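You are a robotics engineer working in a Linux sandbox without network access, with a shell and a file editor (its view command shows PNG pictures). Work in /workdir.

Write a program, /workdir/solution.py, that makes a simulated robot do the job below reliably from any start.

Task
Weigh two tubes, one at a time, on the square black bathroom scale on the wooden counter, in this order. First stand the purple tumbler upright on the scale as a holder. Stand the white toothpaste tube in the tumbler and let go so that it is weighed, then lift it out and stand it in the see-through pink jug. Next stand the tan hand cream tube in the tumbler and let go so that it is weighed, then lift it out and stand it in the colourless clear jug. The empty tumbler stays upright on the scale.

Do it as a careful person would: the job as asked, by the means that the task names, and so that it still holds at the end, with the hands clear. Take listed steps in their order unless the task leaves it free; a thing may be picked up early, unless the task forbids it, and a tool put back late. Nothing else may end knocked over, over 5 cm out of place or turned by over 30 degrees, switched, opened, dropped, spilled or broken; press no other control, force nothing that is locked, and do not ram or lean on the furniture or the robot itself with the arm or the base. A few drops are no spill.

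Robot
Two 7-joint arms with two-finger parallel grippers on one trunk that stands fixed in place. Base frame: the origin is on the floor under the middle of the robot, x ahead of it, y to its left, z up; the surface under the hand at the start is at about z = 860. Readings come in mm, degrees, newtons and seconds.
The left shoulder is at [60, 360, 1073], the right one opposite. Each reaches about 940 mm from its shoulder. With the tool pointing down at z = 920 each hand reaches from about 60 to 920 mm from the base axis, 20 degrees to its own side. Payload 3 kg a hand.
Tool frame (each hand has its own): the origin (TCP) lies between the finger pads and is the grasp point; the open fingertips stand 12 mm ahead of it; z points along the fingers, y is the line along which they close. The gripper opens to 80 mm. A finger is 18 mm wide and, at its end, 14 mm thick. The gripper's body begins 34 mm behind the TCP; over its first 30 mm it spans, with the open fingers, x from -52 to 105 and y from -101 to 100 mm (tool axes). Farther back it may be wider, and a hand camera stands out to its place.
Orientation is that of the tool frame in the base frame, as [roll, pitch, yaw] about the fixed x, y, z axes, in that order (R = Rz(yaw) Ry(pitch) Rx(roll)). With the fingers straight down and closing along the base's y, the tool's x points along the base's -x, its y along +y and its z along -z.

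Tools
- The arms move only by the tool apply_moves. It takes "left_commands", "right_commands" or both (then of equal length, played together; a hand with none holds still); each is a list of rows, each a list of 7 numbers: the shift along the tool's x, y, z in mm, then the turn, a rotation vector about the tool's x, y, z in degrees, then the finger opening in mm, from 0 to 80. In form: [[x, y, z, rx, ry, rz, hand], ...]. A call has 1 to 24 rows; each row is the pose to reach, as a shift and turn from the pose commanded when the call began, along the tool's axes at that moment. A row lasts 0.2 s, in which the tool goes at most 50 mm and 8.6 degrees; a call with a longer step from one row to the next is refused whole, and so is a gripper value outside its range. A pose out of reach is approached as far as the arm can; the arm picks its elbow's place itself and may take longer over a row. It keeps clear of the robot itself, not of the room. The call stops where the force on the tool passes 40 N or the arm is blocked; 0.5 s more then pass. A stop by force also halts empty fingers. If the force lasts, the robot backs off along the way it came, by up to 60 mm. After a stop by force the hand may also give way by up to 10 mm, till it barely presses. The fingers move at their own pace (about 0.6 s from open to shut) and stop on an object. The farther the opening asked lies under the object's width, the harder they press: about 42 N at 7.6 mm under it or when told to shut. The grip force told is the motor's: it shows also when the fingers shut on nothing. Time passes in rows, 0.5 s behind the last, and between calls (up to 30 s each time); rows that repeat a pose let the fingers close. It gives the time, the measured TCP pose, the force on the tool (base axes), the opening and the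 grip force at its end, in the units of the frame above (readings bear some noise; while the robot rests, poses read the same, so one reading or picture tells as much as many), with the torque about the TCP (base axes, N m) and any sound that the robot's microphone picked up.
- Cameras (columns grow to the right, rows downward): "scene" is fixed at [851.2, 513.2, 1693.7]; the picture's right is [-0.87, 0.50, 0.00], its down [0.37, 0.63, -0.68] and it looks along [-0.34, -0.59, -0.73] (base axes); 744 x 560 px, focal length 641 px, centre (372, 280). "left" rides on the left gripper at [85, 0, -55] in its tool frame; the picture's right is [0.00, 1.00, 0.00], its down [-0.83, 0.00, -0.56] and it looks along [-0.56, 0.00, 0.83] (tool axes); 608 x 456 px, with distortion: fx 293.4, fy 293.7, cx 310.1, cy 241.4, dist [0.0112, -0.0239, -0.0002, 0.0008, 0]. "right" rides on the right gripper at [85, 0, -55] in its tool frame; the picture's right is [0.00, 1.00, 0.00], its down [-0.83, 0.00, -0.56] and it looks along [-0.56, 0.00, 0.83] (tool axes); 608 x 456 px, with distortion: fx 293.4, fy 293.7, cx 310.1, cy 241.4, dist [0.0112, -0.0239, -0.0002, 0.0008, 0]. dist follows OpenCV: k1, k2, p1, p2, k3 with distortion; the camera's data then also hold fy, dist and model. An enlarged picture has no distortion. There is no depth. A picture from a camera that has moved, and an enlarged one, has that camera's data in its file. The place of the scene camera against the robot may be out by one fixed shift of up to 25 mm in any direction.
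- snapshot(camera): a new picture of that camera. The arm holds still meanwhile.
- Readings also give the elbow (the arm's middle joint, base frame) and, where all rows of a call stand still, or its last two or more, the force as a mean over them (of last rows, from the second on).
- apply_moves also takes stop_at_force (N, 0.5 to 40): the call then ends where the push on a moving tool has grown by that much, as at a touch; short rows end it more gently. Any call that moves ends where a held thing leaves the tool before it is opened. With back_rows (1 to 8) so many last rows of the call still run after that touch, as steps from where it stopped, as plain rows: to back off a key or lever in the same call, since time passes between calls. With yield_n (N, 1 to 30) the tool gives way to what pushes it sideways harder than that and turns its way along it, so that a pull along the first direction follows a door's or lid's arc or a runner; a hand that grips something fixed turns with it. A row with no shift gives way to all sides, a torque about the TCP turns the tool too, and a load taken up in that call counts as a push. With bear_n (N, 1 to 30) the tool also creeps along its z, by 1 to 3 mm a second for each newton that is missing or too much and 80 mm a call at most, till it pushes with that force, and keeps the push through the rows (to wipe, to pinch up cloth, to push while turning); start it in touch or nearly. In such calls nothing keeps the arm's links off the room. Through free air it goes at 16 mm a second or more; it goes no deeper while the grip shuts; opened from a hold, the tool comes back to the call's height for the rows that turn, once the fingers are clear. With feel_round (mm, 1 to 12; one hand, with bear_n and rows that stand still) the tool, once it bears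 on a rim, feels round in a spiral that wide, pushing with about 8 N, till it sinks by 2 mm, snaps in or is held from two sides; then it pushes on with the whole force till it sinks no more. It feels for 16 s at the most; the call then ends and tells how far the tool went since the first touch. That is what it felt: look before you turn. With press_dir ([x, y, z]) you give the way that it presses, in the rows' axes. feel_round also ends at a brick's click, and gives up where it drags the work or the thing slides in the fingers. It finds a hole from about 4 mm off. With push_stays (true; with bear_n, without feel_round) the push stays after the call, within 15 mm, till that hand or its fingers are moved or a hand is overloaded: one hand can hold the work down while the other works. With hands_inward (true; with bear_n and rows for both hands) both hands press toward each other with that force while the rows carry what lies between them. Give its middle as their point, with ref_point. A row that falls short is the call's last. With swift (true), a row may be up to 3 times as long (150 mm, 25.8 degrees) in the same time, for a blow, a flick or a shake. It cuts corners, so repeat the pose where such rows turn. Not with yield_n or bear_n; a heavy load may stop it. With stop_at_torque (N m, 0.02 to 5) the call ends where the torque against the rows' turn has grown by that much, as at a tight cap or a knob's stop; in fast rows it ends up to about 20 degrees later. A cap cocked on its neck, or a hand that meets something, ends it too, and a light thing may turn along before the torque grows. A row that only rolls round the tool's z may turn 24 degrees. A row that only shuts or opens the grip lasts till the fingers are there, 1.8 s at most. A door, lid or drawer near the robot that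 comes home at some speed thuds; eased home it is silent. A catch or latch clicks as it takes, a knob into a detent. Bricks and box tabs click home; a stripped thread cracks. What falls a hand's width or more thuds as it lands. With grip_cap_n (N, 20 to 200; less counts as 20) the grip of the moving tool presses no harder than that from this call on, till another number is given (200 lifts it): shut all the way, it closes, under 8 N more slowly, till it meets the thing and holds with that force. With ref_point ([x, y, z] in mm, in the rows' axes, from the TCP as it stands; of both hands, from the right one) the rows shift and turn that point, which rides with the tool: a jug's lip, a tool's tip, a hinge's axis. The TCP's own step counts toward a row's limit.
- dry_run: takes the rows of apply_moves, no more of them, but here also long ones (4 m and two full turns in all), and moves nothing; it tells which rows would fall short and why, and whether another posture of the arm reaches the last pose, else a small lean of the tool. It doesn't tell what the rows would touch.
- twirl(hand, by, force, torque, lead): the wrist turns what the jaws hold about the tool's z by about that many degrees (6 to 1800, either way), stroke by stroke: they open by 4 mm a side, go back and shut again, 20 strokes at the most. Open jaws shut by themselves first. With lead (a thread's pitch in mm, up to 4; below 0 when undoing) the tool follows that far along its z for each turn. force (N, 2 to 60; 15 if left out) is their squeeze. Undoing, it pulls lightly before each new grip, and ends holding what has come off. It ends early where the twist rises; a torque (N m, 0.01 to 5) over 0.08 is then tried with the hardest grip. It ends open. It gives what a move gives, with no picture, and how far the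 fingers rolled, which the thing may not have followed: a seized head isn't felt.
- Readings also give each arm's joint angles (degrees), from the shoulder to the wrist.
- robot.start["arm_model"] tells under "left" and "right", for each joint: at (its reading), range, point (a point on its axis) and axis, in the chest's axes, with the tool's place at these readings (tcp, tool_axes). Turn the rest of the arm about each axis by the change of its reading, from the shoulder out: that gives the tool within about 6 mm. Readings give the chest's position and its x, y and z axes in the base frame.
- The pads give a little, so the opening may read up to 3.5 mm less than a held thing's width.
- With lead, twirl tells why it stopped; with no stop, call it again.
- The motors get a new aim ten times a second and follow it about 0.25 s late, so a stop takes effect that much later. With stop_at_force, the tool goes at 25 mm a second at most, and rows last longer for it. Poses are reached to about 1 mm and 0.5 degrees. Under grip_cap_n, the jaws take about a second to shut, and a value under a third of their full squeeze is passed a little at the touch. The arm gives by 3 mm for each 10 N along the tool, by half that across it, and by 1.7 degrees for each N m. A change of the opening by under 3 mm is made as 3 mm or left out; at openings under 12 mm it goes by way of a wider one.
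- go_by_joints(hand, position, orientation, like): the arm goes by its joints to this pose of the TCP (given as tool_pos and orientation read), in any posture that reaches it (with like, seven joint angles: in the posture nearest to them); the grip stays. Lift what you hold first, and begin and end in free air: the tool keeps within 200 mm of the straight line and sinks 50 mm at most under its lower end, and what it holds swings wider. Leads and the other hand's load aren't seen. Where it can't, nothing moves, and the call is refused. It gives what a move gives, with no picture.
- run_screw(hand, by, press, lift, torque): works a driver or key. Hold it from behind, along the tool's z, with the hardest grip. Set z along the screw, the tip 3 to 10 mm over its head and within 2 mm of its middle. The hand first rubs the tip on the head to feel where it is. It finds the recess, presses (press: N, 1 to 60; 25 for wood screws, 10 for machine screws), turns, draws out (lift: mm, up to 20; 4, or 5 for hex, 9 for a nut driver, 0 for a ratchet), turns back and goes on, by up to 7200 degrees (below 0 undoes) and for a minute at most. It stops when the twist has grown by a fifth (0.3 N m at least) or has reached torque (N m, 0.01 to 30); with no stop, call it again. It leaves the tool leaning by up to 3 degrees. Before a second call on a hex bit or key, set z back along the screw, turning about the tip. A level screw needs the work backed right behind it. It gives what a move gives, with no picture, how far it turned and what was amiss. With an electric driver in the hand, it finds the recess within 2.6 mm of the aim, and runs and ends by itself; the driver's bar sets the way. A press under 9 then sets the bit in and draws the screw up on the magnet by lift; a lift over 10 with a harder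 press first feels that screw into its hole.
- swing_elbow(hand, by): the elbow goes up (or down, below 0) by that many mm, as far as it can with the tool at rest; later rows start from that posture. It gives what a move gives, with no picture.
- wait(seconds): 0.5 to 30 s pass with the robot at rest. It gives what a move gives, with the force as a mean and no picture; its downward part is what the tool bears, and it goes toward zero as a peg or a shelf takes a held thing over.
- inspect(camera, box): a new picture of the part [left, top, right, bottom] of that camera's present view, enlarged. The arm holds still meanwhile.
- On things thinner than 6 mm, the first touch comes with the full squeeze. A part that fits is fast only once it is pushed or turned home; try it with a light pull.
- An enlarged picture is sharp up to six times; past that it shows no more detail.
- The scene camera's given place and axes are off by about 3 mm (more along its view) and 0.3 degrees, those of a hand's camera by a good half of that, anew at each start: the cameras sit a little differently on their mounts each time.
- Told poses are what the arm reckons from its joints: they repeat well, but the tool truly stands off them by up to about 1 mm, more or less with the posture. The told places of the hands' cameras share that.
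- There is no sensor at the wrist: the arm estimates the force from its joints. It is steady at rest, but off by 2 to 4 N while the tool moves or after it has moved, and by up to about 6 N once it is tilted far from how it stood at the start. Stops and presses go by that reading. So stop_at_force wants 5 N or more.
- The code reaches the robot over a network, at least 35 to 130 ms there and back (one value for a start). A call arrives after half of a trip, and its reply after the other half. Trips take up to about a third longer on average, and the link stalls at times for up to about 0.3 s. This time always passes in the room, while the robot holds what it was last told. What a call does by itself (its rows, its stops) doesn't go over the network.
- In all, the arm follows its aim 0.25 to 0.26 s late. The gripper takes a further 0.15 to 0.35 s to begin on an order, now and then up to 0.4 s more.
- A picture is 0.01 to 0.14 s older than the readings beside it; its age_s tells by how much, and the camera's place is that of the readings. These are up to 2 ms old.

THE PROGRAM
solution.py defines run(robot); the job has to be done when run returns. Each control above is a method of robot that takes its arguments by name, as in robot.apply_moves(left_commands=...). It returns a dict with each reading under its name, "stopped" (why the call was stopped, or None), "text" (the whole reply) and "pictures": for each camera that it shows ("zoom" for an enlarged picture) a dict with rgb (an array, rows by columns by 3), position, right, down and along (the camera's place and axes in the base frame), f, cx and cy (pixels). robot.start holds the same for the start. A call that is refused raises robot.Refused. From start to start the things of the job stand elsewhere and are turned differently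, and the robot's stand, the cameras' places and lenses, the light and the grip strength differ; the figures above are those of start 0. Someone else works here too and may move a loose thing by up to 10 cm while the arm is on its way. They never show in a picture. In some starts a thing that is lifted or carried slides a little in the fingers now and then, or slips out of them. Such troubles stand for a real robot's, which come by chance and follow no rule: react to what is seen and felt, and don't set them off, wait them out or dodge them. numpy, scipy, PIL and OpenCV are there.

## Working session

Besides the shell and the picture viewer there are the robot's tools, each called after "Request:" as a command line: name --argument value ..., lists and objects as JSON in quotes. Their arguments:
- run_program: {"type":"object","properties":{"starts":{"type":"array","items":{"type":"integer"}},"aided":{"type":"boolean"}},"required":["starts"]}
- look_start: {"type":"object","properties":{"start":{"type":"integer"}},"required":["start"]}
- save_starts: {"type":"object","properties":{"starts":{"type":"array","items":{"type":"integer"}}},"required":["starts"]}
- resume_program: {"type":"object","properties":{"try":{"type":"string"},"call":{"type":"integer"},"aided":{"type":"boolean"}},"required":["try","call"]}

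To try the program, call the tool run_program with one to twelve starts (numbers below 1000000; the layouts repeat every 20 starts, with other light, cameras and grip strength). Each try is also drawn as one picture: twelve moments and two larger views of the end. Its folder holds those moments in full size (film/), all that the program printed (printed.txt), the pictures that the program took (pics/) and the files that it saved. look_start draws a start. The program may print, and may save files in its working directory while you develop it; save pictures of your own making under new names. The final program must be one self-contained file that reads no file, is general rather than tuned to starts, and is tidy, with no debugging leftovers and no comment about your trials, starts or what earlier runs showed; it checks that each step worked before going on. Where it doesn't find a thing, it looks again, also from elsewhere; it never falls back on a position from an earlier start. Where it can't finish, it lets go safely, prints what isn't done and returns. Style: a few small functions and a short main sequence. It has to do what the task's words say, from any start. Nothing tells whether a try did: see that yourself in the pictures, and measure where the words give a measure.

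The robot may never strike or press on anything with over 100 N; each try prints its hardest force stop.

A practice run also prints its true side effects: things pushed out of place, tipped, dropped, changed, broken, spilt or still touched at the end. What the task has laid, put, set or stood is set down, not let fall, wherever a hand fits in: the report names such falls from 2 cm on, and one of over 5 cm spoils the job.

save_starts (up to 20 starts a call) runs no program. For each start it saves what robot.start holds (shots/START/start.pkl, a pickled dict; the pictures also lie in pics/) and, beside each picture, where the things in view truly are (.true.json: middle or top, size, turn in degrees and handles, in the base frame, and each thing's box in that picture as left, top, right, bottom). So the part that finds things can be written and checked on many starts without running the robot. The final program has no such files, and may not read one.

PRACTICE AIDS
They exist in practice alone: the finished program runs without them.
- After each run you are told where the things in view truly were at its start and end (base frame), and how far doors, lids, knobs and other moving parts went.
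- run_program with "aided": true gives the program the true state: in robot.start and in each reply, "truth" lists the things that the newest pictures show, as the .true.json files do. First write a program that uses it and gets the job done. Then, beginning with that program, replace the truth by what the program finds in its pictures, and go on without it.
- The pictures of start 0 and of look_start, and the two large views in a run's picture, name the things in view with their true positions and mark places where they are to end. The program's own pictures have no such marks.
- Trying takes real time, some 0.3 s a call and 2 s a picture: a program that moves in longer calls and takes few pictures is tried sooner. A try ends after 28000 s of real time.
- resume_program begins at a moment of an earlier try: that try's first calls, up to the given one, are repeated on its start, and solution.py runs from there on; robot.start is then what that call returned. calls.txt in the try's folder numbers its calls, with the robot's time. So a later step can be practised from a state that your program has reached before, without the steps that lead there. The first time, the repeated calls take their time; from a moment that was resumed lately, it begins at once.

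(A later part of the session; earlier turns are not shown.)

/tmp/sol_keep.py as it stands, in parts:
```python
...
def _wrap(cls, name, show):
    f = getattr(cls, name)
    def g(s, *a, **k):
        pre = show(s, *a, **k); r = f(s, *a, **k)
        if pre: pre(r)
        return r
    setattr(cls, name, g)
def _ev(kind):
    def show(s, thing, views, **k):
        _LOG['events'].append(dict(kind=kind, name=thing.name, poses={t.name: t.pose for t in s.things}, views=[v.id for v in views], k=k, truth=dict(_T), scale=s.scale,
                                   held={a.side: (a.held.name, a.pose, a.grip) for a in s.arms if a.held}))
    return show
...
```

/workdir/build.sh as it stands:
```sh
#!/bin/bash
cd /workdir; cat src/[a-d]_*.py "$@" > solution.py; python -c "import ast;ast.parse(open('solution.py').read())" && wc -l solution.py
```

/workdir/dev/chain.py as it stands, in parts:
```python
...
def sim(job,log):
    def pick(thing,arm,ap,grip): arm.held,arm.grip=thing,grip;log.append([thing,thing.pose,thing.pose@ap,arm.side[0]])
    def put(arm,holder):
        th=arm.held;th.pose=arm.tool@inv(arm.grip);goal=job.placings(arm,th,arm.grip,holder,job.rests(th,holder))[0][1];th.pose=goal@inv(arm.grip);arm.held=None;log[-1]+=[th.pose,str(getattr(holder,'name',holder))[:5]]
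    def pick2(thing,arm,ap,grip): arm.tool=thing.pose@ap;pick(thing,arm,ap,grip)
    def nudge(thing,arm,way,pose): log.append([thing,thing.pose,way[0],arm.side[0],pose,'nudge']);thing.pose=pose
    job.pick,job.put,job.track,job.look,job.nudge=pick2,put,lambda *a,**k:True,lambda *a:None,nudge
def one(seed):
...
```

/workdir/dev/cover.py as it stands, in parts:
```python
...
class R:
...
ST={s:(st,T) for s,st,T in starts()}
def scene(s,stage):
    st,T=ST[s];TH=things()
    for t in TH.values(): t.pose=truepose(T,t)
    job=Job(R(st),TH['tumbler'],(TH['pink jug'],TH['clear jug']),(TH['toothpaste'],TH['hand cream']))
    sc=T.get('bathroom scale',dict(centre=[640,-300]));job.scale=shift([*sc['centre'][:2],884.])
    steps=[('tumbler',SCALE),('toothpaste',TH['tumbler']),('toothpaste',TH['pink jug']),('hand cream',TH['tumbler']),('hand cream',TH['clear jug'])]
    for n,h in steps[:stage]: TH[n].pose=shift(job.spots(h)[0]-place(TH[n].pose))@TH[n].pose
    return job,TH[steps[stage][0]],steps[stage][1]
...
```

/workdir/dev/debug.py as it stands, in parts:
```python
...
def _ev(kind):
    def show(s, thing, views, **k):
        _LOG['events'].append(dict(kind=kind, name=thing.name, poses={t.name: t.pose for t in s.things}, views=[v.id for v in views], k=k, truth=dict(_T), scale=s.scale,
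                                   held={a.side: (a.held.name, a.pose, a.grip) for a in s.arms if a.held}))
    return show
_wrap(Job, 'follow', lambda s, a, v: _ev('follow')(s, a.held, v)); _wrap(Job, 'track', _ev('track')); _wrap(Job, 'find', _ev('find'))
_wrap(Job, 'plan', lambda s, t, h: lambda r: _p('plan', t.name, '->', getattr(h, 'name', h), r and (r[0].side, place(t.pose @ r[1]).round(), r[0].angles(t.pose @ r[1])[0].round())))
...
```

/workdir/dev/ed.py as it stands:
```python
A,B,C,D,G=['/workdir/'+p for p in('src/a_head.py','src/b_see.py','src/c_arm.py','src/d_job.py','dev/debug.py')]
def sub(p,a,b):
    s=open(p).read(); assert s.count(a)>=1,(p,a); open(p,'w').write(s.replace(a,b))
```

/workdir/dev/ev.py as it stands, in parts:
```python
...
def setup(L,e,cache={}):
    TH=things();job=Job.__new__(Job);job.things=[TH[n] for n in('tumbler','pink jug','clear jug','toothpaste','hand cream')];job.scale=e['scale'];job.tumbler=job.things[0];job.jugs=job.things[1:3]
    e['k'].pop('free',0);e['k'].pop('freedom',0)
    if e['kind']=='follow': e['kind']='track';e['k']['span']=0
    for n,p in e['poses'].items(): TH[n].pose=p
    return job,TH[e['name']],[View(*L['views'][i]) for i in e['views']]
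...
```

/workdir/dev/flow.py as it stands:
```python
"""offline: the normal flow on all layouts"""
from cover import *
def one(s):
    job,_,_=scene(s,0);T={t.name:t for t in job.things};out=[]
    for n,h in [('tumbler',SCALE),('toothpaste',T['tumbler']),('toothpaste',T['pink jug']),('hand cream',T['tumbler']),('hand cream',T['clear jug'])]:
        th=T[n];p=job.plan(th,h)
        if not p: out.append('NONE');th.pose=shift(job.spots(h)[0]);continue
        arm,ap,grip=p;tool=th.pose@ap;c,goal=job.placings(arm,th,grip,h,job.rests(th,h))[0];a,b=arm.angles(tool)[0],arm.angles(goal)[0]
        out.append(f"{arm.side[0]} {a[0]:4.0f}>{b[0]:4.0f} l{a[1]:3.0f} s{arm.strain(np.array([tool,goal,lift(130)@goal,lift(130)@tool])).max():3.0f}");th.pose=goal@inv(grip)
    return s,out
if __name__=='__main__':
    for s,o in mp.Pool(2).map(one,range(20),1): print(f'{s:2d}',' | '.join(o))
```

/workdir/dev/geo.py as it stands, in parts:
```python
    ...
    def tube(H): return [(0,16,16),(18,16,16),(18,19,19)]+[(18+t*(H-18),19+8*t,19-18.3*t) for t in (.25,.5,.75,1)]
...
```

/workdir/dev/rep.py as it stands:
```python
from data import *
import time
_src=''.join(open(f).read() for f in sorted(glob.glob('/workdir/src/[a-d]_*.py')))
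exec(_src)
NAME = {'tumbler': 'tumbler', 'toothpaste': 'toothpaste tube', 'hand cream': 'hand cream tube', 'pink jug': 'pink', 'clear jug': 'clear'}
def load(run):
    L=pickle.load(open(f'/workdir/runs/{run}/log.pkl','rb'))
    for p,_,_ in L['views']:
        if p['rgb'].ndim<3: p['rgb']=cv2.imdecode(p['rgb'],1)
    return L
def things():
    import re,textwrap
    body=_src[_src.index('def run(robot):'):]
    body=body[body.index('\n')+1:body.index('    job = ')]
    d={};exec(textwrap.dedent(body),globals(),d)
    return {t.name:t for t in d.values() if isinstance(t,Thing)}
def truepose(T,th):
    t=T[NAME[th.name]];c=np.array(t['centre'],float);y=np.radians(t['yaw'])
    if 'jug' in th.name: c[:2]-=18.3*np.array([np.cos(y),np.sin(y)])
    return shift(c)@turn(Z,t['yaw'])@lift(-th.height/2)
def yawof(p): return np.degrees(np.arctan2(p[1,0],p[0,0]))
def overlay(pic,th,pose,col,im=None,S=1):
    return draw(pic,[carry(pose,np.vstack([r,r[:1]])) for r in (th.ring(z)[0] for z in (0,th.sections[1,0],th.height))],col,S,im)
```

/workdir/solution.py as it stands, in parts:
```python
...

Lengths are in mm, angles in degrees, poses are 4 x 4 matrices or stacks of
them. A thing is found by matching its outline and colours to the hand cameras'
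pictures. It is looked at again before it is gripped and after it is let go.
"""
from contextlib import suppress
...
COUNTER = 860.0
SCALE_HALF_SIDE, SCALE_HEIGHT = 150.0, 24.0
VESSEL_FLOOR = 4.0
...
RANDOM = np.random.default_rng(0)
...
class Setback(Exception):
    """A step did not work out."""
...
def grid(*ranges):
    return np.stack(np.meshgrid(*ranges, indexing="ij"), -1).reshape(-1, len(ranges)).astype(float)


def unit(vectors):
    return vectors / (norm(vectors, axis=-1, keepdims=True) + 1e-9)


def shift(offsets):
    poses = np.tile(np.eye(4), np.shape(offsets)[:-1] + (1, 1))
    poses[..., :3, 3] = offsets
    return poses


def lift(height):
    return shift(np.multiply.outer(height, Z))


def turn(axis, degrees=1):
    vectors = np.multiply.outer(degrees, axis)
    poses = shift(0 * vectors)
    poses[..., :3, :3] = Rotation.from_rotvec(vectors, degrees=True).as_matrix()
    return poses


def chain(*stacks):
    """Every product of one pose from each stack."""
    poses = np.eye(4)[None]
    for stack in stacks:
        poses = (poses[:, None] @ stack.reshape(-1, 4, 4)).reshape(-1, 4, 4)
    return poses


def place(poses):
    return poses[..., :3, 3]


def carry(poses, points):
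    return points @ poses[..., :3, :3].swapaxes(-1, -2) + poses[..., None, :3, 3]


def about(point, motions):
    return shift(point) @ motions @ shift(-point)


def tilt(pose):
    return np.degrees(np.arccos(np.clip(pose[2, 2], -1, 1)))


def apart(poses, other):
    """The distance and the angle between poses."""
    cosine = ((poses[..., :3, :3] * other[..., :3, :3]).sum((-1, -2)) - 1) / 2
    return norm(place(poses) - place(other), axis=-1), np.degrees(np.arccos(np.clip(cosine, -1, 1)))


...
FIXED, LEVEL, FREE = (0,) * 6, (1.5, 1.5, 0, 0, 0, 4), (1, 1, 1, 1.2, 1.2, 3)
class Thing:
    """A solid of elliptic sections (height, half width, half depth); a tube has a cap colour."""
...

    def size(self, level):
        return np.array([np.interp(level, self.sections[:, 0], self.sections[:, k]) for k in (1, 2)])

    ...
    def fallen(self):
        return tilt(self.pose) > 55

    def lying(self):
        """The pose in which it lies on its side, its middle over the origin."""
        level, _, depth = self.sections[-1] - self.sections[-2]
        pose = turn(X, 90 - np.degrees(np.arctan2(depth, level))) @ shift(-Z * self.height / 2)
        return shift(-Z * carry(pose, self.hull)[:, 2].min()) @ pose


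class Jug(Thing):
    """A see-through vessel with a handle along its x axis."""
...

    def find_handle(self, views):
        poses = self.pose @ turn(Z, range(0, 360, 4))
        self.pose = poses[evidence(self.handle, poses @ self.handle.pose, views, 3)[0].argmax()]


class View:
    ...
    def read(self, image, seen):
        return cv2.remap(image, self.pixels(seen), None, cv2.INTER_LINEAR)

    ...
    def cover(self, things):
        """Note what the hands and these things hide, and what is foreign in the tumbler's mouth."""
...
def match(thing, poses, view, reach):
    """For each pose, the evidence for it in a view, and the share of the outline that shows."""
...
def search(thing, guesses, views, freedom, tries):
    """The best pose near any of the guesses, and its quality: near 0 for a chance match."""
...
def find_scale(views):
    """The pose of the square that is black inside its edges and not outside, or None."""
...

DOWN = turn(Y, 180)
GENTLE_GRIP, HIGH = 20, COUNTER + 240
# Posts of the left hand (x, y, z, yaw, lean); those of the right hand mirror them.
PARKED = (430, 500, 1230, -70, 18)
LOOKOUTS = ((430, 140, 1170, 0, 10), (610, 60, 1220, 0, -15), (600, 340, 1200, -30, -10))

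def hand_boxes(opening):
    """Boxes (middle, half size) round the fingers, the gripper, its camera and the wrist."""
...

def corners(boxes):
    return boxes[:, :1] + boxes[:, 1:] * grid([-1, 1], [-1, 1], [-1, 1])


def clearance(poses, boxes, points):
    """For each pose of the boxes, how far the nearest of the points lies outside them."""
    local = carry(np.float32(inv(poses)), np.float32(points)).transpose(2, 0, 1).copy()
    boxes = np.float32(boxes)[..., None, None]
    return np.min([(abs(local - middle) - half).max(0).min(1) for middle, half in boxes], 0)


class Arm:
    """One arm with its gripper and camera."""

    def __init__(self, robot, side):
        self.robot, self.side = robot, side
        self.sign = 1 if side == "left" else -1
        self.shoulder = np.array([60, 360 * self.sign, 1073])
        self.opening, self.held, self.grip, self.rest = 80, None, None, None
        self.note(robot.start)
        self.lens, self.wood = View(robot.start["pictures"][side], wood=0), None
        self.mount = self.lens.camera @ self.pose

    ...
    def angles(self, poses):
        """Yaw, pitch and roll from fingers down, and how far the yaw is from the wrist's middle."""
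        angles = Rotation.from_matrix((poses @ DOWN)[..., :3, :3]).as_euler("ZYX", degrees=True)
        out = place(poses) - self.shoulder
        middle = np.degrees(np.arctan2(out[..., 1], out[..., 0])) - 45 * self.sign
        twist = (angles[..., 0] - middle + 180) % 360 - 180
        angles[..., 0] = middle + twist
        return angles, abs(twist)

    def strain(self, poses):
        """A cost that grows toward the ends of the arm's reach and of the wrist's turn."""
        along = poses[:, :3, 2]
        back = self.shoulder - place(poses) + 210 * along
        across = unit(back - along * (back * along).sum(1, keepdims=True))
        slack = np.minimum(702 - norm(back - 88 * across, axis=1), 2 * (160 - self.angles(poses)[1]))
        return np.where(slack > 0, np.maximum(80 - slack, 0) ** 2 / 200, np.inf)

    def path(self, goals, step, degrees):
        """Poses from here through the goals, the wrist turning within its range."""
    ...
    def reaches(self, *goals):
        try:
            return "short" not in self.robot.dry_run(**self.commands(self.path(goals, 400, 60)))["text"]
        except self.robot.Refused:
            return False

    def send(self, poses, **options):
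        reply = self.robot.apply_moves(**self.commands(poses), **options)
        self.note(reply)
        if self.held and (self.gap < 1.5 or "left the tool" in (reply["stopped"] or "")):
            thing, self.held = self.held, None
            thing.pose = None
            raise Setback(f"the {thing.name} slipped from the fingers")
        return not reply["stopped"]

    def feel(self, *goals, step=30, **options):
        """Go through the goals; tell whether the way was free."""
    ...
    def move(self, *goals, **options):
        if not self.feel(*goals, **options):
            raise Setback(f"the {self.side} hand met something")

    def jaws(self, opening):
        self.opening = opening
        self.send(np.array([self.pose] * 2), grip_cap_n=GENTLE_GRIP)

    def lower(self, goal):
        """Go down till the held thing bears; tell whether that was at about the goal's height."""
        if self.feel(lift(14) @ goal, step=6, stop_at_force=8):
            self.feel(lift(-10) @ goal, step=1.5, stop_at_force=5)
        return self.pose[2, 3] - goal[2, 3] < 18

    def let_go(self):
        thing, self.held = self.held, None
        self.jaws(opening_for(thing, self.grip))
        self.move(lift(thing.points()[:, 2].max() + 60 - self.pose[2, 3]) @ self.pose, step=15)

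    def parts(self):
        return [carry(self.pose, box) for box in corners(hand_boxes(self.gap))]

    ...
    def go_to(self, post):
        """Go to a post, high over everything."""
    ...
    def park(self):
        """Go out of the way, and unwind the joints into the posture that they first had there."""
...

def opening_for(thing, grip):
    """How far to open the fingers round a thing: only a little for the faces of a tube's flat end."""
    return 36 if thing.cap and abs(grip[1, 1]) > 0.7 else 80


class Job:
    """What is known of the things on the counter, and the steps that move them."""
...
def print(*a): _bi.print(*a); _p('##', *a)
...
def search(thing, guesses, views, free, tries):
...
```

```bash
cd /workdir; cp -r src src_v4; cat > src/d_job.py <<'EOF'
# ---------------------------------------------------------------- the scene

LIKELY = 0.18  # the quality of a match that is worth acting on
# Holders other than vessels. A thing goes to the last two only to be gripped anew.
SCALE, BENCH, ASIDE = "scale", "counter, upright", "counter, lying"


class Scene:
    """What is known of the scale and of the things on the counter."""

    def __init__(self, tumbler, jugs, tubes):
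        self.tumbler, self.jugs, self.things, self.scale = tumbler, jugs, [tumbler, *jugs, *tubes], None

    def others(self, thing):
        return [other for other in self.things if other is not thing and other.pose is not None]

    def obstacles(self, thing):
        return np.vstack([other.points() for other in self.others(thing)])

    def space(self, thing, poses):
        """For each pose of the thing, how far it is from the others."""
        return clearance(poses, thing.boxes, self.obstacles(thing))

    def ground(self, points):
        """The height of the counter or the scale under these points."""
        local = carry(inv(self.scale), points)
        return COUNTER + SCALE_HEIGHT * (abs(local[..., :2]).max(-1) < SCALE_HALF_SIDE + 5)

    def stands(self, thing, holder):
        if holder is SCALE:
            off = abs(place(inv(self.scale) @ thing.pose))
            return off.max() < SCALE_HALF_SIDE - thing.radius and off[2] < 18 and tilt(thing.pose) < 10
        off = place(inv(holder.pose) @ thing.pose)
        return norm(off[:2]) < holder.radius - 8 and abs(off[2]) < 25 and tilt(thing.pose) < 45

    def in_tumbler(self, thing):
        """Whether the thing is a tube with its cap in the tumbler, be that upright or fallen."""
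        if not thing.cap or thing.pose is None or self.tumbler.pose is None:
            return False
        off = place(inv(self.tumbler.pose) @ thing.pose)
        return norm(off[:2]) < 35 and -10 < off[2] < 50

    def ready(self, thing, holder):
        """Whether the tumbler is as it must be for taking the thing to the holder."""
        if holder is self.tumbler:
            return self.stands(holder, SCALE)
        return not (self.in_tumbler(thing) and self.tumbler.fallen())

    def guesses(self, thing):
        """Families of poses in which the thing may rest: upright, in the tumbler, leaning in a jug, lying."""
        spots = grid(range(400, 900, 9), range(-560, 480, 9), [0])
        spots[:, 2] = self.ground(spots)
        for other in self.others(thing) if thing.cap else ():
            spots = spots[norm((spots - other.middle())[:, :2], axis=1) > other.radius + 8]
        spins = turn(Z, range(0, 180, 30) if thing.cap else 0)
        jugs = np.array([jug.pose for jug in self.jugs if thing.cap and jug.pose is not None])
        floors = chain(jugs, shift(grid(range(-27, 28, 9), range(-27, 28, 9), [VESSEL_FLOOR])))
        yield chain(np.concatenate([shift(spots), floors]), spins), LEVEL
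        if thing.cap and self.tumbler.pose is not None:
            yield chain(self.tumbler.pose, lift(VESSEL_FLOOR), turn(Z, range(0, 180, 5))), FIXED
        if len(jugs):
            slants = [shift([-lean * 0.7, 0, 5 + lean * 0.25]) @ turn(Y, lean) for lean in range(7, 45, 7)]
            yield chain(jugs, turn(Z, range(0, 360, 15)), np.array(slants), spins), FREE
        if thing not in self.jugs:
            yield chain(shift(spots), turn(Z, range(0, 360, 15)), thing.lying()), FREE

    def fit(self, thing, guesses, views, freedom, least=LIKELY, tries=3):
        """Adopt the best pose near the guesses if its match has the least quality; tell the quality, else 0."""
        for view in views:
            view.cover(self.others(thing))
        pose, quality = search(thing, guesses, views, freedom, tries)
        if quality < least:
            return 0
        thing.pose = pose
        return quality

    def find(self, thing, views):
        """Search the whole counter for the thing; tell the quality of the best match."""
        best = 0
        for guesses, freedom in self.guesses(thing):
            best = self.fit(thing, guesses, views, freedom, max(best + 0.04, LIKELY), tries=6) or best
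            if best > thing.sure:
                break
        return best

    def track(self, thing, views, span=24):
        """Find the thing again near where it was; tell the quality of the match."""
        if self.in_tumbler(thing):
            before = self.tumbler.pose
            if not self.track(self.tumbler, views):
                return 0
            if apart(before, self.tumbler.pose)[0] > 8:
                thing.pose = shift(place(self.tumbler.pose - before)) @ thing.pose
            return self.fit(thing, thing.pose[None], views, FIXED, LIKELY / 2)
        steps = range(-span, span + 1, 6)
        spins = about(place(thing.pose), turn(Z, range(-90, 90, 30) if thing.cap and tilt(thing.pose) < 30 else 0))
        return self.fit(thing, chain(shift(grid(steps, steps, [0])), spins, thing.pose), views, LEVEL)

    def follow(self, arm, views):
        """See how the held thing sits in the fingers, where it may slide and swing; tell the quality of the match."""
        thing = arm.held
        slips = chain(shift(grid(range(-12, 13, 6), [0], range(0, 31, 6))), turn(Y, range(-30, 31, 5)))
        quality = self.fit(thing, thing.pose[None], views, FREE)
        slipped = self.fit(thing, arm.pose @ slips @ inv(arm.grip), views, FREE, max(1.5 * quality, thing.sure))
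        arm.grip = inv(thing.pose) @ arm.pose
        return slipped or quality


# ---------------------------------------------------------------- planning

# A grasp is a tool pose; a grip is the tool's pose in the frame of the thing that it holds.

def awkwardness(scene, arm, tools, opening, obstacles):
    """A cost for coming down to each of these tool poses; infinite where that cannot be done."""
    boxes = np.vstack([hand_boxes(opening), [[(0, 0, 0), (9, opening / 2, 12)]]])
    cost = arm.strain(tools) + arm.strain(lift(130) @ tools)
    points = carry(tools, corners(boxes[2:-1]).reshape(-1, 3))
    # Tall appliances stand behind the free part of the counter, and low ones at its left end.
    ahead, left, _ = (points - place(scene.scale)).T
    clutter = np.maximum(300 * (ahead > SCALE_HALF_SIDE + 50), 50 * (left > 680)).T
    cost[(points[..., 2] < scene.ground(points) + 4 + clutter).any(1)] = np.inf
    for other in obstacles:
        viable = np.isfinite(cost)
        room = np.min([clearance(lift(up) @ tools[viable], boxes, other.points()) for up in (0, 30, 60)], 0)
        cost[viable] += np.where(room > 0, np.maximum(30 - room, 0) ** 2 / 20, np.inf)
    return cost


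def top_grasps(thing, depths, spins):
    """Grasps of a standing thing by its top, their grips and their costs; the camera sees least from overhead."""
    depth, spin, lean = grid(depths, spins, range(-32, 25, 8)).T
    grips = lift(thing.height - depth) @ turn(Z, spin) @ turn(Y, 180 + lean)
    return thing.pose @ grips, grips, lean ** 2 / 240 + lean.clip(0) / 3


def side_grasps(scene, thing):
    """The same for a fallen thing, which the fingers square and centre as they shut."""
    shares, offsets = ([0.14, 0.27, 0.4, 0.55, 0.7], [-14, 0, 14]) if thing.cap else (np.linspace(0.14, 0.85, 6), [0])
    share, skew, lean, side, off = grid(shares, range(-30, 31, 15), range(-44, 45, 11), [0, 180], offsets).T
    middles = place(thing.pose @ lift(share * thing.height))
    square = shift(middles) @ turn(Z, heading(thing.pose[:3, 2])) @ turn(Y, 180 + lean) @ turn(Z, side)
    tools = about(middles, turn(Z, skew)) @ square @ shift(np.outer(off, Y))
    tips = carry(tools, corners(hand_boxes(80)[:2]).reshape(-1, 3))
    up = np.maximum(scene.ground(tips) + 2 - tips[..., 2], 2).max(1)
    width, depth = thing.size(share * thing.height)
    shallow = (tips[..., 2].min(1) + up - middles[:, 2]) / depth
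    spare = np.minimum(share, 1 - share) * thing.height - width * np.tan(np.radians(abs(skew)))
    pushes = scene.space(thing, tools @ inv(square) @ thing.pose) < min(scene.space(thing, thing.pose[None])[0] - 2, 6)
    costs = abs(skew) + abs(off) + 40 * abs(share - 0.4) + 60 * shallow.clip(0)
    costs[(shallow > 0.6) | (spare < 10) | pushes] = np.inf
    return lift(up) @ tools, inv(thing.pose) @ lift(up) @ square, costs


def grasps(scene, thing, holder):
    """The sets of grasps that suit the thing and the holder."""
    if thing.fallen():
        tools, grips, costs = side_grasps(scene, thing)
        upright = np.where(grips[:, 2, 2] < -0.25, 15 * grips[:, 2, 2], np.inf)
        yield tools, grips, costs + (30 * abs(grips[:, 2, 2]) if holder is ASIDE else upright)
    elif thing.cap:
        above_rim = thing.height - scene.tumbler.height - 15
        yield top_grasps(thing, [np.clip(above_rim, 6, 14)], [0, 180])
        if holder is BENCH:
            tools, grips, costs = top_grasps(thing, [-3, 6, 14], [90, 270])
            yield tools, grips, costs + 30
    else:
        yield top_grasps(thing, [11], range(0, 360, 15))


def spots(scene, holder):
    """Where a thing's foot may be set down at the holder; on the scale, where both arms reach it."""
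    if holder is SCALE:
        way = (LEFT_SHOULDER - place(scene.scale)) * (1, 1, 0)
        return place(scene.scale)[None] + unit(way) * np.clip(norm(way) - 790, 0, 118)
    if holder in (BENCH, ASIDE):
        return place(scene.scale) + grid(range(-70, 60, 40), range(220, 600, 40), [-SCALE_HEIGHT])
    return place(holder.pose)[None] + Z * VESSEL_FLOOR


def rests(scene, arms, thing, holder):
    """Poses in which to set the thing down at the holder, and their costs, the next grasp included."""
    feet = spots(scene, holder)
    if holder is ASIDE:
        rest = shift(-np.append(thing.middle()[:2], thing.points()[:, 2].min())) @ thing.pose
    else:
        rest = turn(Z, heading(thing.pose[:3, 0]))
    poses = chain(shift(feet), turn(Z, range(0, 360, 10 if len(feet) == 1 else 30)), rest)
    distance, angle = apart(poses, thing.pose)
    costs = distance / 50 + angle / 15
    if holder is scene.tumbler:
        costs += 60 * (poses[:, :3, 1] @ unit(feet[0] - LEFT_SHOULDER)) ** 2
    if holder in (BENCH, ASIDE):
        room = scene.space(thing, poses)
        free = (room > 15) & (scene.ground(carry(poses, thing.hull)).max(1) == COUNTER)
        poses, costs = poses[free], (costs + np.maximum(110 - room, 0) ** 2 / 100)[free]
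    if holder is ASIDE:
        _, grips, order = next(grasps(scene, thing, BENCH))
        ahead = [awkwardness(scene, arm, poses @ grip, 80, scene.others(thing))
                 for arm in arms for grip in grips[order.argsort()[:4]]]
        costs += 20 * poses[:, 0, 2] + np.min(ahead, 0).clip(0, 150)
    return poses, costs


def placings(scene, arm, thing, grip, holder, poses, costs):
    """Costs and tool poses that set the thing, held in this grip, down in one of these poses: the best first."""
    tools, obstacles = poses @ grip, [other for other in scene.others(thing) if other is not holder]
    costs = costs + awkwardness(scene, arm, tools, opening_for(thing, grip), obstacles)
    return [(costs[i], tools[i]) for i in costs.argsort() if np.isfinite(costs[i])]


def options(scene, arms, thing, holder, whim):
    """Ways (cost, arm, grasp, grip, goal) to take the thing to the holder, the best first but for the whim."""
    ways, ends = [], rests(scene, arms, thing, holder)
    for tools, grips, own in grasps(scene, thing, holder):
        opening = opening_for(thing, grips[0])
        own[clearance(tools, hand_boxes(opening), thing.points()) < 0] = np.inf
        own += RANDOM.uniform(0, whim, len(own))
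        for arm in arms:
            costs = own + awkwardness(scene, arm, tools, opening, scene.others(thing))
            ways += [(costs[i] + cost, arm, tools[i], grips[i], goal)
                     for i in costs.argsort()[:40] if np.isfinite(costs[i])
                     for cost, goal in placings(scene, arm, thing, grips[i], holder, *ends)[:3]]
    return sorted(ways, key=lambda way: way[0])


def leeway(scene, arm, way):
    """For each pose of a way, how far the hand and its load stay from other things and the ground."""
    room = clearance(way, hand_boxes(arm.gap), scene.obstacles(arm.held))
    if not arm.held:
        return room
    loads = way @ inv(arm.grip)
    hull = carry(loads, arm.held.hull)
    return np.min([room, scene.space(arm.held, loads), (hull[..., 2] - scene.ground(hull)).min(1)], 0)


def risk(scene, load, way):
    """A cost for the length of a way and for carrying the load near other things or the counter's edge."""
    track = place(way)[:, :2]
    cost = norm(np.diff(track, axis=0), axis=1).sum()
    cost += np.maximum(scene.scale[0, 3] - 70 - track[:, 0], 0).sum()
    for other in scene.others(load):
        room = norm(track - other.pose[:2, 3], axis=1) - other.radius
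        cost += np.maximum(70 - room, 0).sum() * (room[[0, -1]].min() > 0)
    return cost


def route(scene, arm, goal):
    """Poses that lead up, over and down to the goal; a load goes round other things and no higher than it must."""
    way = np.array([arm.pose, *arm.path([goal], 20 if arm.held else 35, 5.5)])
    if arm.held:
        bow = np.outer(np.sin(np.linspace(0, np.pi, len(way))), unit(np.cross(place(goal - arm.pose), Z)))
        way = min((shift(bow * size) @ way for size in range(-100, 101, 20)), key=lambda w: risk(scene, arm.held, w))
        way[1:-1, 2, 3] = way[:, 2, 3].min()
    margin = 25 if arm.held else 15
    rise = np.max([(leeway(scene, arm, lift(up) @ way) < margin) * (up + 10) for up in range(0, 220, 10)], 0)
    levels = maximum_filter1d(way[:, 2, 3] + rise, 3)
    way[:, 2, 3] = np.minimum(np.maximum.accumulate(levels), np.maximum.accumulate(levels[::-1])[::-1])
    return way


# ---------------------------------------------------------------- the job

ATTEMPTS, WEIGHING_SECONDS = 15, 3


class Job:
    """The steps that move the things, each checked before the next."""

    def __init__(self, robot, scene):
        self.robot, self.scene, self.arms = robot, scene, [Arm(robot, "left"), Arm(robot, "right")]
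        self.troubles, self.setbacks, self.lost = (Setback, robot.Refused), 0, True

    def look(self, target):
        """A view of this point from each hand."""
        hands = [part for arm in self.arms for part in arm.parts()]
        return [arm.look(hands, target) for arm in self.arms]

    def lookouts(self):
        """Views of the counter from ever more posts; after many setbacks, from several posts at the least."""
        views = []
        for arm in self.arms:
            arm.park()
            arm.jaws(80)
        for count, lookout in enumerate(LOOKOUTS, 1):
            for arm in self.arms:
                for post in (lookout, PARKED):
                    arm.go_to(post)
                    views.append(arm.look(arm.parts()))
            if count >= min(self.setbacks - 1, len(LOOKOUTS)):
                yield views

    def survey(self, *wanted):
        """Find the scale and the things, looking on while any is in doubt; tell which are beyond doubt."""
        scene = self.scene
        needed = [thing for thing in scene.things if thing in wanted or thing.pose is None]
        found = dict.fromkeys(sorted(scene.things, key=lambda thing: bool(thing.cap) and thing not in needed), 0)
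        for views in self.lookouts():
            if scene.scale is None:
                scene.scale = find_scale(views)
            if scene.scale is not None:
                found = {thing: best if best > thing.sure else scene.find(thing, views) for thing, best in found.items()}
            if all(best > thing.sure for thing, best in found.items()):
                break
        for jug in filter(found.get, scene.jugs):
            jug.find_handle(views, scene.others(None))
        unseen = [SCALE] if scene.scale is None else [thing.name for thing in needed if not found[thing]]
        if unseen:
            raise Setback("I cannot see the " + " or the ".join(unseen))
        self.lost = False
        return [thing for thing in found if found[thing] > thing.sure]

    def plan(self, thing, holder):
        """The arm, its pose on the thing and its grip by which to take the thing to the holder, or None."""
        for _, arm, tool, grip, goal in options(self.scene, self.arms, thing, holder, 8 * self.setbacks)[:40]:
            self.arms[arm is self.arms[0]].park()
            if arm.reaches(lift(130) @ tool, tool, lift(130) @ goal, goal):
                return arm, inv(thing.pose) @ tool, grip
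        return None

    def travel(self, arm, goal):
        if norm((goal - arm.pose)[:2, 3]) < 20 and apart(arm.pose, goal)[1] < 10:
            arm.move(goal, step=15)
        else:
            arm.move(*route(self.scene, arm, goal), goal, step=25 if arm.held else 40)

    def pick(self, thing, arm, approach, grip):
        """Come down on the thing, looking at it on the way, and grip it."""
        arm.jaws(opening_for(thing, grip))
        for height in (60, 26, 26, 26):
            tool, up = thing.pose @ approach, Z if thing.fallen() else thing.pose[:3, 2]
            self.travel(arm, shift(up * (((thing.points() - place(tool)) @ up).max() + height)) @ tool)
            seen = self.scene.track(thing, self.look(thing.middle()))
            distance, angle = apart(tool, thing.pose @ approach)
            if not seen or distance > 20 or angle > 25:
                raise Setback(f"the {thing} is not where it was")
            if height < 60 and distance < 4:
                break
        arm.move(thing.pose @ approach, step=6, stop_at_force=8)
        arm.take(thing, grip)

    def aim(self, arm, holder):
        """The tool pose that stands the held thing at the holder."""
        ends = rests(self.scene, self.arms, arm.held, holder)
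        for _, goal in placings(self.scene, arm, arm.held, arm.grip, holder, *ends)[:40]:
            if arm.reaches(lift(130) @ goal, goal):
                return goal
        raise Setback(f"there is no room to set the {arm.held} down")

    def put(self, arm, holder):
        """Carry the held thing over the holder, aim by sight, lower it until it bears and let go."""
        thing, vessel = arm.held, isinstance(holder, Thing)
        rise = lift(30 + (holder.height if vessel else 0))
        goal = self.aim(arm, holder)
        for _ in range(6):
            self.travel(arm, rise @ goal)
            views = self.look(place(thing.pose))
            if not self.scene.follow(arm, views) and vessel:
                raise Setback(f"I cannot see how the {thing} sits in the fingers")
            if vessel and not (self.scene.track(holder, views, span=108) and self.scene.ready(thing, holder)):
                raise Setback(f"the {holder} is not where it was")
            goal = self.aim(arm, holder)
            if norm((goal @ inv(arm.grip) - thing.pose)[:2, 3]) < 6:
                arm.move(rise @ goal)
                if arm.lower(goal):
                    thing.pose = goal @ inv(arm.grip)
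                    arm.let_go()
                    return
        raise Setback(f"the {thing} would not go down")

    def transfer(self, thing, holder):
        """Take the thing to the holder and see that it stays there; tell whether there was a way to."""
        plan = self.plan(thing, holder)
        if plan:
            self.pick(thing, *plan)
            self.put(plan[0], holder)
            seen = self.scene.track(thing, self.look(thing.middle()))
            if not seen or holder not in (BENCH, ASIDE) and not self.scene.stands(thing, holder):
                raise Setback(f"the {thing} did not stay where it was put")
        return bool(plan)

    def advance(self, thing, holder):
        """Take the thing to the holder, or else prepare a better grip; tell whether it is at the holder."""
        if not (thing.cap and thing.fallen()) and self.transfer(thing, holder):
            return True
        moves = [(thing, BENCH)]
        if thing.fallen():
            moves.append((thing, ASIDE))
            for other in self.scene.others(thing):
                loose = other.cap and not any(self.scene.stands(other, jug) for jug in self.scene.jugs)
                if loose and norm(other.middle() - thing.middle()) < 170:
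                    moves.append((other, BENCH))
        if not any(self.transfer(*move) for move in moves):
            raise Setback(f"there is no way to grip the {thing}")
        return False

    def restore_tumbler(self, tube):
        """Stand the tumbler on the scale again; a tube that lies in it comes along and is looked for afterwards."""
        if self.scene.tumbler.fallen() and self.scene.in_tumbler(tube):
            tube.pose = None
        self.lost = True
        self.advance(self.scene.tumbler, SCALE)

    def withdraw(self):
        """Set down what is held, on a free part of the counter if that can be done, and park both hands."""
        for arm in sorted(self.arms, key=lambda arm: not arm.held):
            with suppress(*self.troubles):
                if arm.held:
                    self.put(arm, BENCH if arm.grip[2, 2] < -0.2 else ASIDE)
            with suppress(*self.troubles):
                if arm.held:
                    arm.feel(lift(COUNTER - arm.pose[2, 3]) @ arm.pose, step=3, stop_at_force=5)
                    arm.let_go()
            arm.jaws(max(arm.opening, 36))
            arm.park()

    def stand(self, thing, holder):
        """Stand the thing in or on the holder, looking round afresh after each setback."""
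        self.setbacks, sure = 0, []
        for _ in range(ATTEMPTS):
            try:
                if self.lost:
                    self.withdraw()
                    sure = self.survey(thing, holder, self.scene.tumbler)
                if not self.scene.ready(thing, holder):
                    self.restore_tumbler(thing)
                elif self.setbacks > 3 and thing in sure and self.scene.stands(thing, holder):
                    return
                elif self.advance(thing, holder):
                    return
            except self.troubles as setback:
                print(f"Looking again: {setback}.")
                self.setbacks, self.lost = self.setbacks + 1, True
        raise Setback(f"I cannot get the {thing} to the {holder}")

    def work_off(self, steps):
        """Do the steps (thing, holder) in their order, striking each off the list once it is done."""
        while steps:
            self.stand(*steps[0])
            _, holder = steps.pop(0)
            if holder is self.scene.tumbler:
                self.robot.wait(seconds=WEIGHING_SECONDS)


def run(robot):
    tumbler = Thing("tumbler", [(0, 23, 23), (8, 26, 26), (104, 30, 30)], "purple")
    toothpaste = Thing("toothpaste", [(0, 17.5, 17.5), (18, 17.5, 17.5), (20, 18.5, 18.5), (150, 27, 0.7)],
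                       "white", cap="teal")
    cream = Thing("hand cream", [(0, 17, 17), (18, 17, 17), (20, 19, 19), (125, 27, 0.7)], "tan", cap="brown")
    pink = Jug("pink jug", [(0, 47, 47), (114, 63.5, 63.5)], "pink")
    clear = Jug("clear jug", [(0, 39, 39), (113, 53.5, 53.5)], "clear")
    scene = Scene(tumbler, (pink, clear), (toothpaste, cream))
    job = Job(robot, scene)

    steps = [(tumbler, SCALE), (toothpaste, tumbler), (toothpaste, pink), (cream, tumbler), (cream, clear)]
    ends = dict(steps)
    try:
        job.work_off(steps)
        job.survey(tumbler)
        steps += [end for end in ends.items() if not scene.stands(*end)]
        job.work_off(steps)
        print("Done.")
    except job.troubles as setback:
        print(f"Giving up: {setback}.")
        for thing, holder in steps:
            print(f"Not done: standing the {thing} in or on the {holder}.")
    with suppress(*job.troubles):
        job.withdraw()
EOF
cd dev; cat > /tmp/e4.py <<'EOF'
from ed import *
sub(A,'''Lengths are in mm, angles in degrees, poses are 4 x 4 matrices or stacks of
them. A thing is found by matching its outline and colours to the hand cameras'
pictures. It is looked at again before it is gripped and after it is let go.
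''','''Each step stands one thing in or on a holder. Things are found by matching their outlines and colours to the hand
cameras' pictures, and are looked at again before they are gripped, before they are lowered and after they are let
go. After a setback (a slip, a miss, a thing that has moved) the hands withdraw, look round afresh and try again.

Lengths are in mm and angles in degrees. Poses are 4 x 4 matrices in the base frame, or stacks of them.
''')
sub(A,'''def apart(poses, other):''','''def heading(vectors):
    return np.degrees(np.arctan2(vectors[..., 1], vectors[..., 0]))


def apart(poses, other):''')
s=open(C).read();i=s.index('def corners(boxes):');j=s.index('class Arm:')
block=s[i:j];open(C,'w').write(s[:i]+'''def opening_for(thing, grip):
    """How far to open the fingers round a thing: only a little for the faces of a tube's flat end."""
    return 36 if thing.cap and abs(grip[1, 1]) > 0.7 else 80


'''+s[j:])
open(A,'a').write(block.replace('''def corners(boxes):
''','''def corners(boxes):
    """The corners of boxes, each given as (middle, half size)."""
'''))
sub(C,'''DOWN = turn(Y, 180)
GENTLE_GRIP, HIGH = 20, COUNTER + 240
''','''DOWN = turn(Y, 180)
LEFT_SHOULDER = np.array([60, 360, 1073])
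GENTLE_GRIP = 20  # newtons: the tubes are soft
HIGH = COUNTER + 240  # over everything that is handled
''')
sub(C,"self.shoulder = np.array([60, 360 * self.sign, 1073])","self.shoulder = LEFT_SHOULDER * (1, self.sign, 1)")
sub(C,'''        out = place(poses) - self.shoulder
        middle = np.degrees(np.arctan2(out[..., 1], out[..., 0])) - 45 * self.sign
''','''        middle = heading(place(poses) - self.shoulder) - 45 * self.sign
''')
sub(C,'''        if self.held and (self.gap < 1.5 or "left the tool" in (reply["stopped"] or "")):
            thing, self.held = self.held, None
            thing.pose = None
            raise Setback(f"the {thing.name} slipped from the fingers")
        return''','''        if self.held and (self.gap < 1.5 or "left the tool" in (reply["stopped"] or "")):
            thing, self.held = self.held, None
            thing.pose = None
            raise Setback(f"the {thing} slipped from the fingers")
        if self.held:
            self.held.pose = self.pose @ inv(self.grip)
        return''')
sub(C,'''    def send(self, poses, **options):
''','''    def send(self, poses, **options):
        """Play one call's rows and see that a load is still held; tell whether they ran to their end."""
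''')
sub(C,'''    def lower(self, goal):''','''    def take(self, thing, grip):
        """Shut the fingers and see by their gap that they hold the thing."""
        self.jaws(0)
        width = 2 * thing.size(grip[2, 3])[int(abs(grip[1, 1]) > 0.7)]
        if not max(0.5 * width, 1.5) < self.gap < width + 14:
            self.jaws(opening_for(thing, grip))
            raise Setback(f"the fingers missed the {thing}")
        self.held, self.grip, thing.pose = thing, grip, self.pose @ inv(grip)

    def lower(self, goal):''')
sub(B,'''    def size(self, level):''','''    def __str__(self):
        return self.name

    def size(self, level):''')
sub(B,'''    def find_handle(self, views):
''','''    def find_handle(self, views, things):
        for view in views:
            view.cover(things)
''')
EOF
PYTHONPATH=. python /tmp/e4.py; cd ..; ./build.sh; awk 'length>120' solution.py; python -m pyflakes solution.py 2>&1 | head
```

```text
966 solution.py
                found = {thing: best if best > thing.sure else scene.find(thing, views) for thing, best in found.items()}
python3.13: No module named pyflakes
```

```bash
cd /workdir/dev; cat > /tmp/e5.py <<'EOF'
from ed import *
sub(D,'''                found = {thing: best if best > thing.sure else scene.find(thing, views) for thing, best in found.items()}
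            if all(best > thing.sure for thing, best in found.items()):
                break
''','''                found.update({thing: scene.find(thing, views) for thing in found if found[thing] <= thing.sure})
            if all(found[thing] > thing.sure for thing in found):
                break
''')
sub(G,"held={a.side: (a.held.name, a.pose, a.grip) for a in s.arms if a.held}","held={a.side: (a.held.name, a.pose, a.grip) for a in _S['arms'] if a.held}")
sub(G,"_wrap(Job, 'follow',","_wrap(Job, '__init__', lambda s, *a: lambda r: _S.update(arms=s.arms))\n_wrap(Scene, 'follow',")
sub(G,"_wrap(Job, 'track', _ev('track')); _wrap(Job, 'find', _ev('find'))","_wrap(Scene, 'track', _ev('track')); _wrap(Scene, 'find', _ev('find'))")
sub('/workdir/dev/rep.py',"body.index('    job = ')","body.index('    scene = ')")
sub('/workdir/dev/ev.py',"job=Job.__new__(Job)","job=Scene.__new__(Scene)")
sub('/workdir/dev/cover.py',"job=Job(R(st),TH['tumbler'],(TH['pink jug'],TH['clear jug']),(TH['toothpaste'],TH['hand cream']))","job=Both(R(st),Scene(TH['tumbler'],(TH['pink jug'],TH['clear jug']),(TH['toothpaste'],TH['hand cream'])))")
sub('/workdir/dev/cover.py',"job.scale=shift(","job.scene.scale=shift(")
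sub('/workdir/dev/cover.py',"def scene(s,stage):",'''class Both(Job):
    def __getattr__(s,k): return getattr(s.scene,k)
    def spots(s,h): return spots(s.scene,h)
    def rests(s,t,h): return rests(s.scene,s.arms,t,h)
    def placings(s,a,t,g,h,r): return placings(s.scene,a,t,g,h,*r)
def scene(s,stage):''')
sub('/workdir/dev/chain.py',"job.pick,job.put,job.track,","job.pick,job.put,job.scene.track,")
EOF
PYTHONPATH=. python /tmp/e5.py; timeout 300 python flow.py; timeout 280 python chain.py 0 100
```

```text
 0 r   87>  87 l -0 s  0 | r  109> 129 l -8 s  0 | r  -51> -21 l -8 s  2 | r  -17> -47 l-24 s  1 | l  -47> -47 l-32 s  1
 1 r   10>  10 l -0 s  0 | r   79> 129 l-32 s  2 | r  -51>  19 l-32 s  4 | l  -47> -47 l-32 s  1 | l  -47> -47 l-32 s  1
 2 r   42>  42 l -0 s  0 | r   57> 127 l -0 s  0 | r  -53>   7 l-24 s  1 | r   64> 134 l-32 s  0 | l  -46> -46 l-32 s  1
 3 r   86>  86 l -0 s  0 | r   88> 128 l -8 s  0 | l  -52> -42 l-32 s  2 | l    6> -44 l-32 s  1 | l  -44> -44 l-32 s  1
 4 r   18>  18 l -0 s  0 | r   44> 134 l -8 s  0 | r  -46>  14 l-32 s  4 | r   15> -45 l-16 s  0 | l  -45> -45 l-32 s  1
 5 r   50>  50 l -0 s  0 | r  -15> -45 l-24 s  3 | r  -45>   5 l-32 s  1 | r   27> -43 l-32 s  1 | l  -43> -43 l-32 s 14
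 6 r  -45> -45 l -0 s  0 | r   65> 135 l -8 s  0 | l  -45> -45 l-32 s  3 | r   63> 133 l-24 s  0 | l  -47> -47 l-32 s  1
 7 r   57>  57 l -0 s  0 | r    4> -46 l -0 s  0 | r  -46> -16 l-24 s  0 | r   46> 126 l -0 s  0 | l  -54> -54 l-32 s  2
 8 r   12>  12 l -8 s  0 | r  126> 126 l -0 s  0 | r  -54>   6 l-24 s  1 | r    4> -46 l-16 s  0 | l  -46> -46 l-32 s  1
 9 r   69>  69 l -0 s  0 | r   79> 129 l -0 s  0 | r  -51>   9 l-24 s  1 | l   14> -46 l-32 s  1 | l  -46> -46 l-32 s  1
10 r   52>  52 l -0 s  0 | r  -11> -51 l -0 s  0 | r  -51>   9 l-24 s  1 | l  -61> -51 l-32 s  1 | l  -51> -51 l-32 s  1
11 r   46>  46 l-24 s  0 | r  -17> -47 l -8 s  0 | r  -47>   3 l-16 s  1 | l   -2> -52 l-32 s  1 | l  -52> -52 l-32 s  1
12 r   20>  20 l -0 s  0 | r   85> 125 l -8 s  0 | r  -55> -15 l-16 s  0 | l  -80> -50 l-32 s  1 | l  -50> -50 l-32 s  1
13 r  -38> -38 l -0 s  0 | r    5> -45 l-16 s  0 | l  -45> -25 l-32 s  7 | l  -45> -45 l-32 s  1 | l  -45> -45 l-32 s  1
14 r   77>  77 l-16 s  0 | r  134> 134 l -0 s  0 | l  -46> -46 l-32 s  2 | r   52> 132 l-16 s  0 | l  -48> -48 l-32 s  1
15 r   78>  78 l -8 s  0 | r   35> -45 l  0 s  0 | r  135> 135 l -0 s  4 | r  143> 133 l -0 s  3 | l  -47> -47 l-32 s  1
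16 r  116> 116 l -8 s  0 | r   38> -42 l -8 s  0 | l  -42> -42 l-32 s  3 | l   -1> -41 l-32 s  2 | l  -41> -41 l-32 s  2
17 r   89>  89 l-24 s  0 | r   57> 127 l -0 s  0 | r  -53>  -3 l-24 s  0 | l   -8> -48 l-32 s  1 | l  -48> -48 l-32 s  1
18 r  148> 148 l -0 s  0 | r   40> 130 l -0 s  0 | r  -50> -10 l-24 s  1 | r   16> -44 l-32 s  9 | l  -44> -44 l-32 s 14
19 r   98>  98 l-32 s  0 | r   74> 134 l -0 s  0 | r  -46>  -6 l-24 s  0 | r   59> 129 l-16 s  0 | l  -51> -51 l-32 s  1
[((False, 0), 3), ((True, 1), 16), ((True, 2), 45), ((True, 3), 35), ((True, 4), 1)] time 1.1 failed [29, 30, 78]
```

```bash
cd /workdir/dev; timeout 570 python chain.py 0 400
```

```text
[((False, 0), 5), ((True, 1), 62), ((True, 2), 202), ((True, 3), 127), ((True, 4), 4)] time 1.1 failed [29, 30, 78, 238, 323]
```

View /workdir/view/a.png

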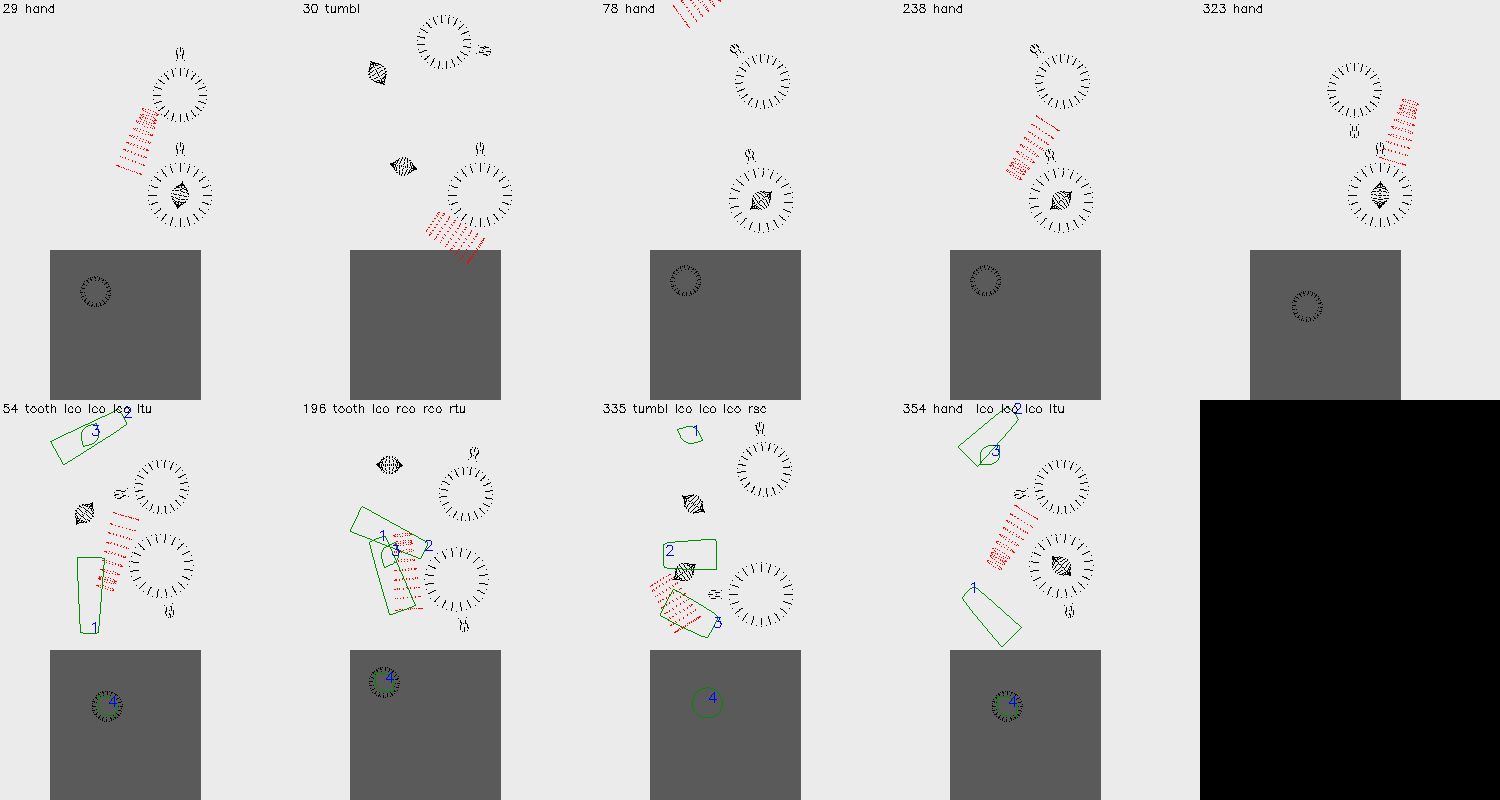

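```bash
cd /workdir; ./build.sh dev/debug.py; rm -rf runs/00[1-9]_*/pics runs/01[0-7]_*/pics; df -h /workdir | tail -1
```

```text
1051 solution.py
/dev/vda        252G  3.7G   78G   5% /
```

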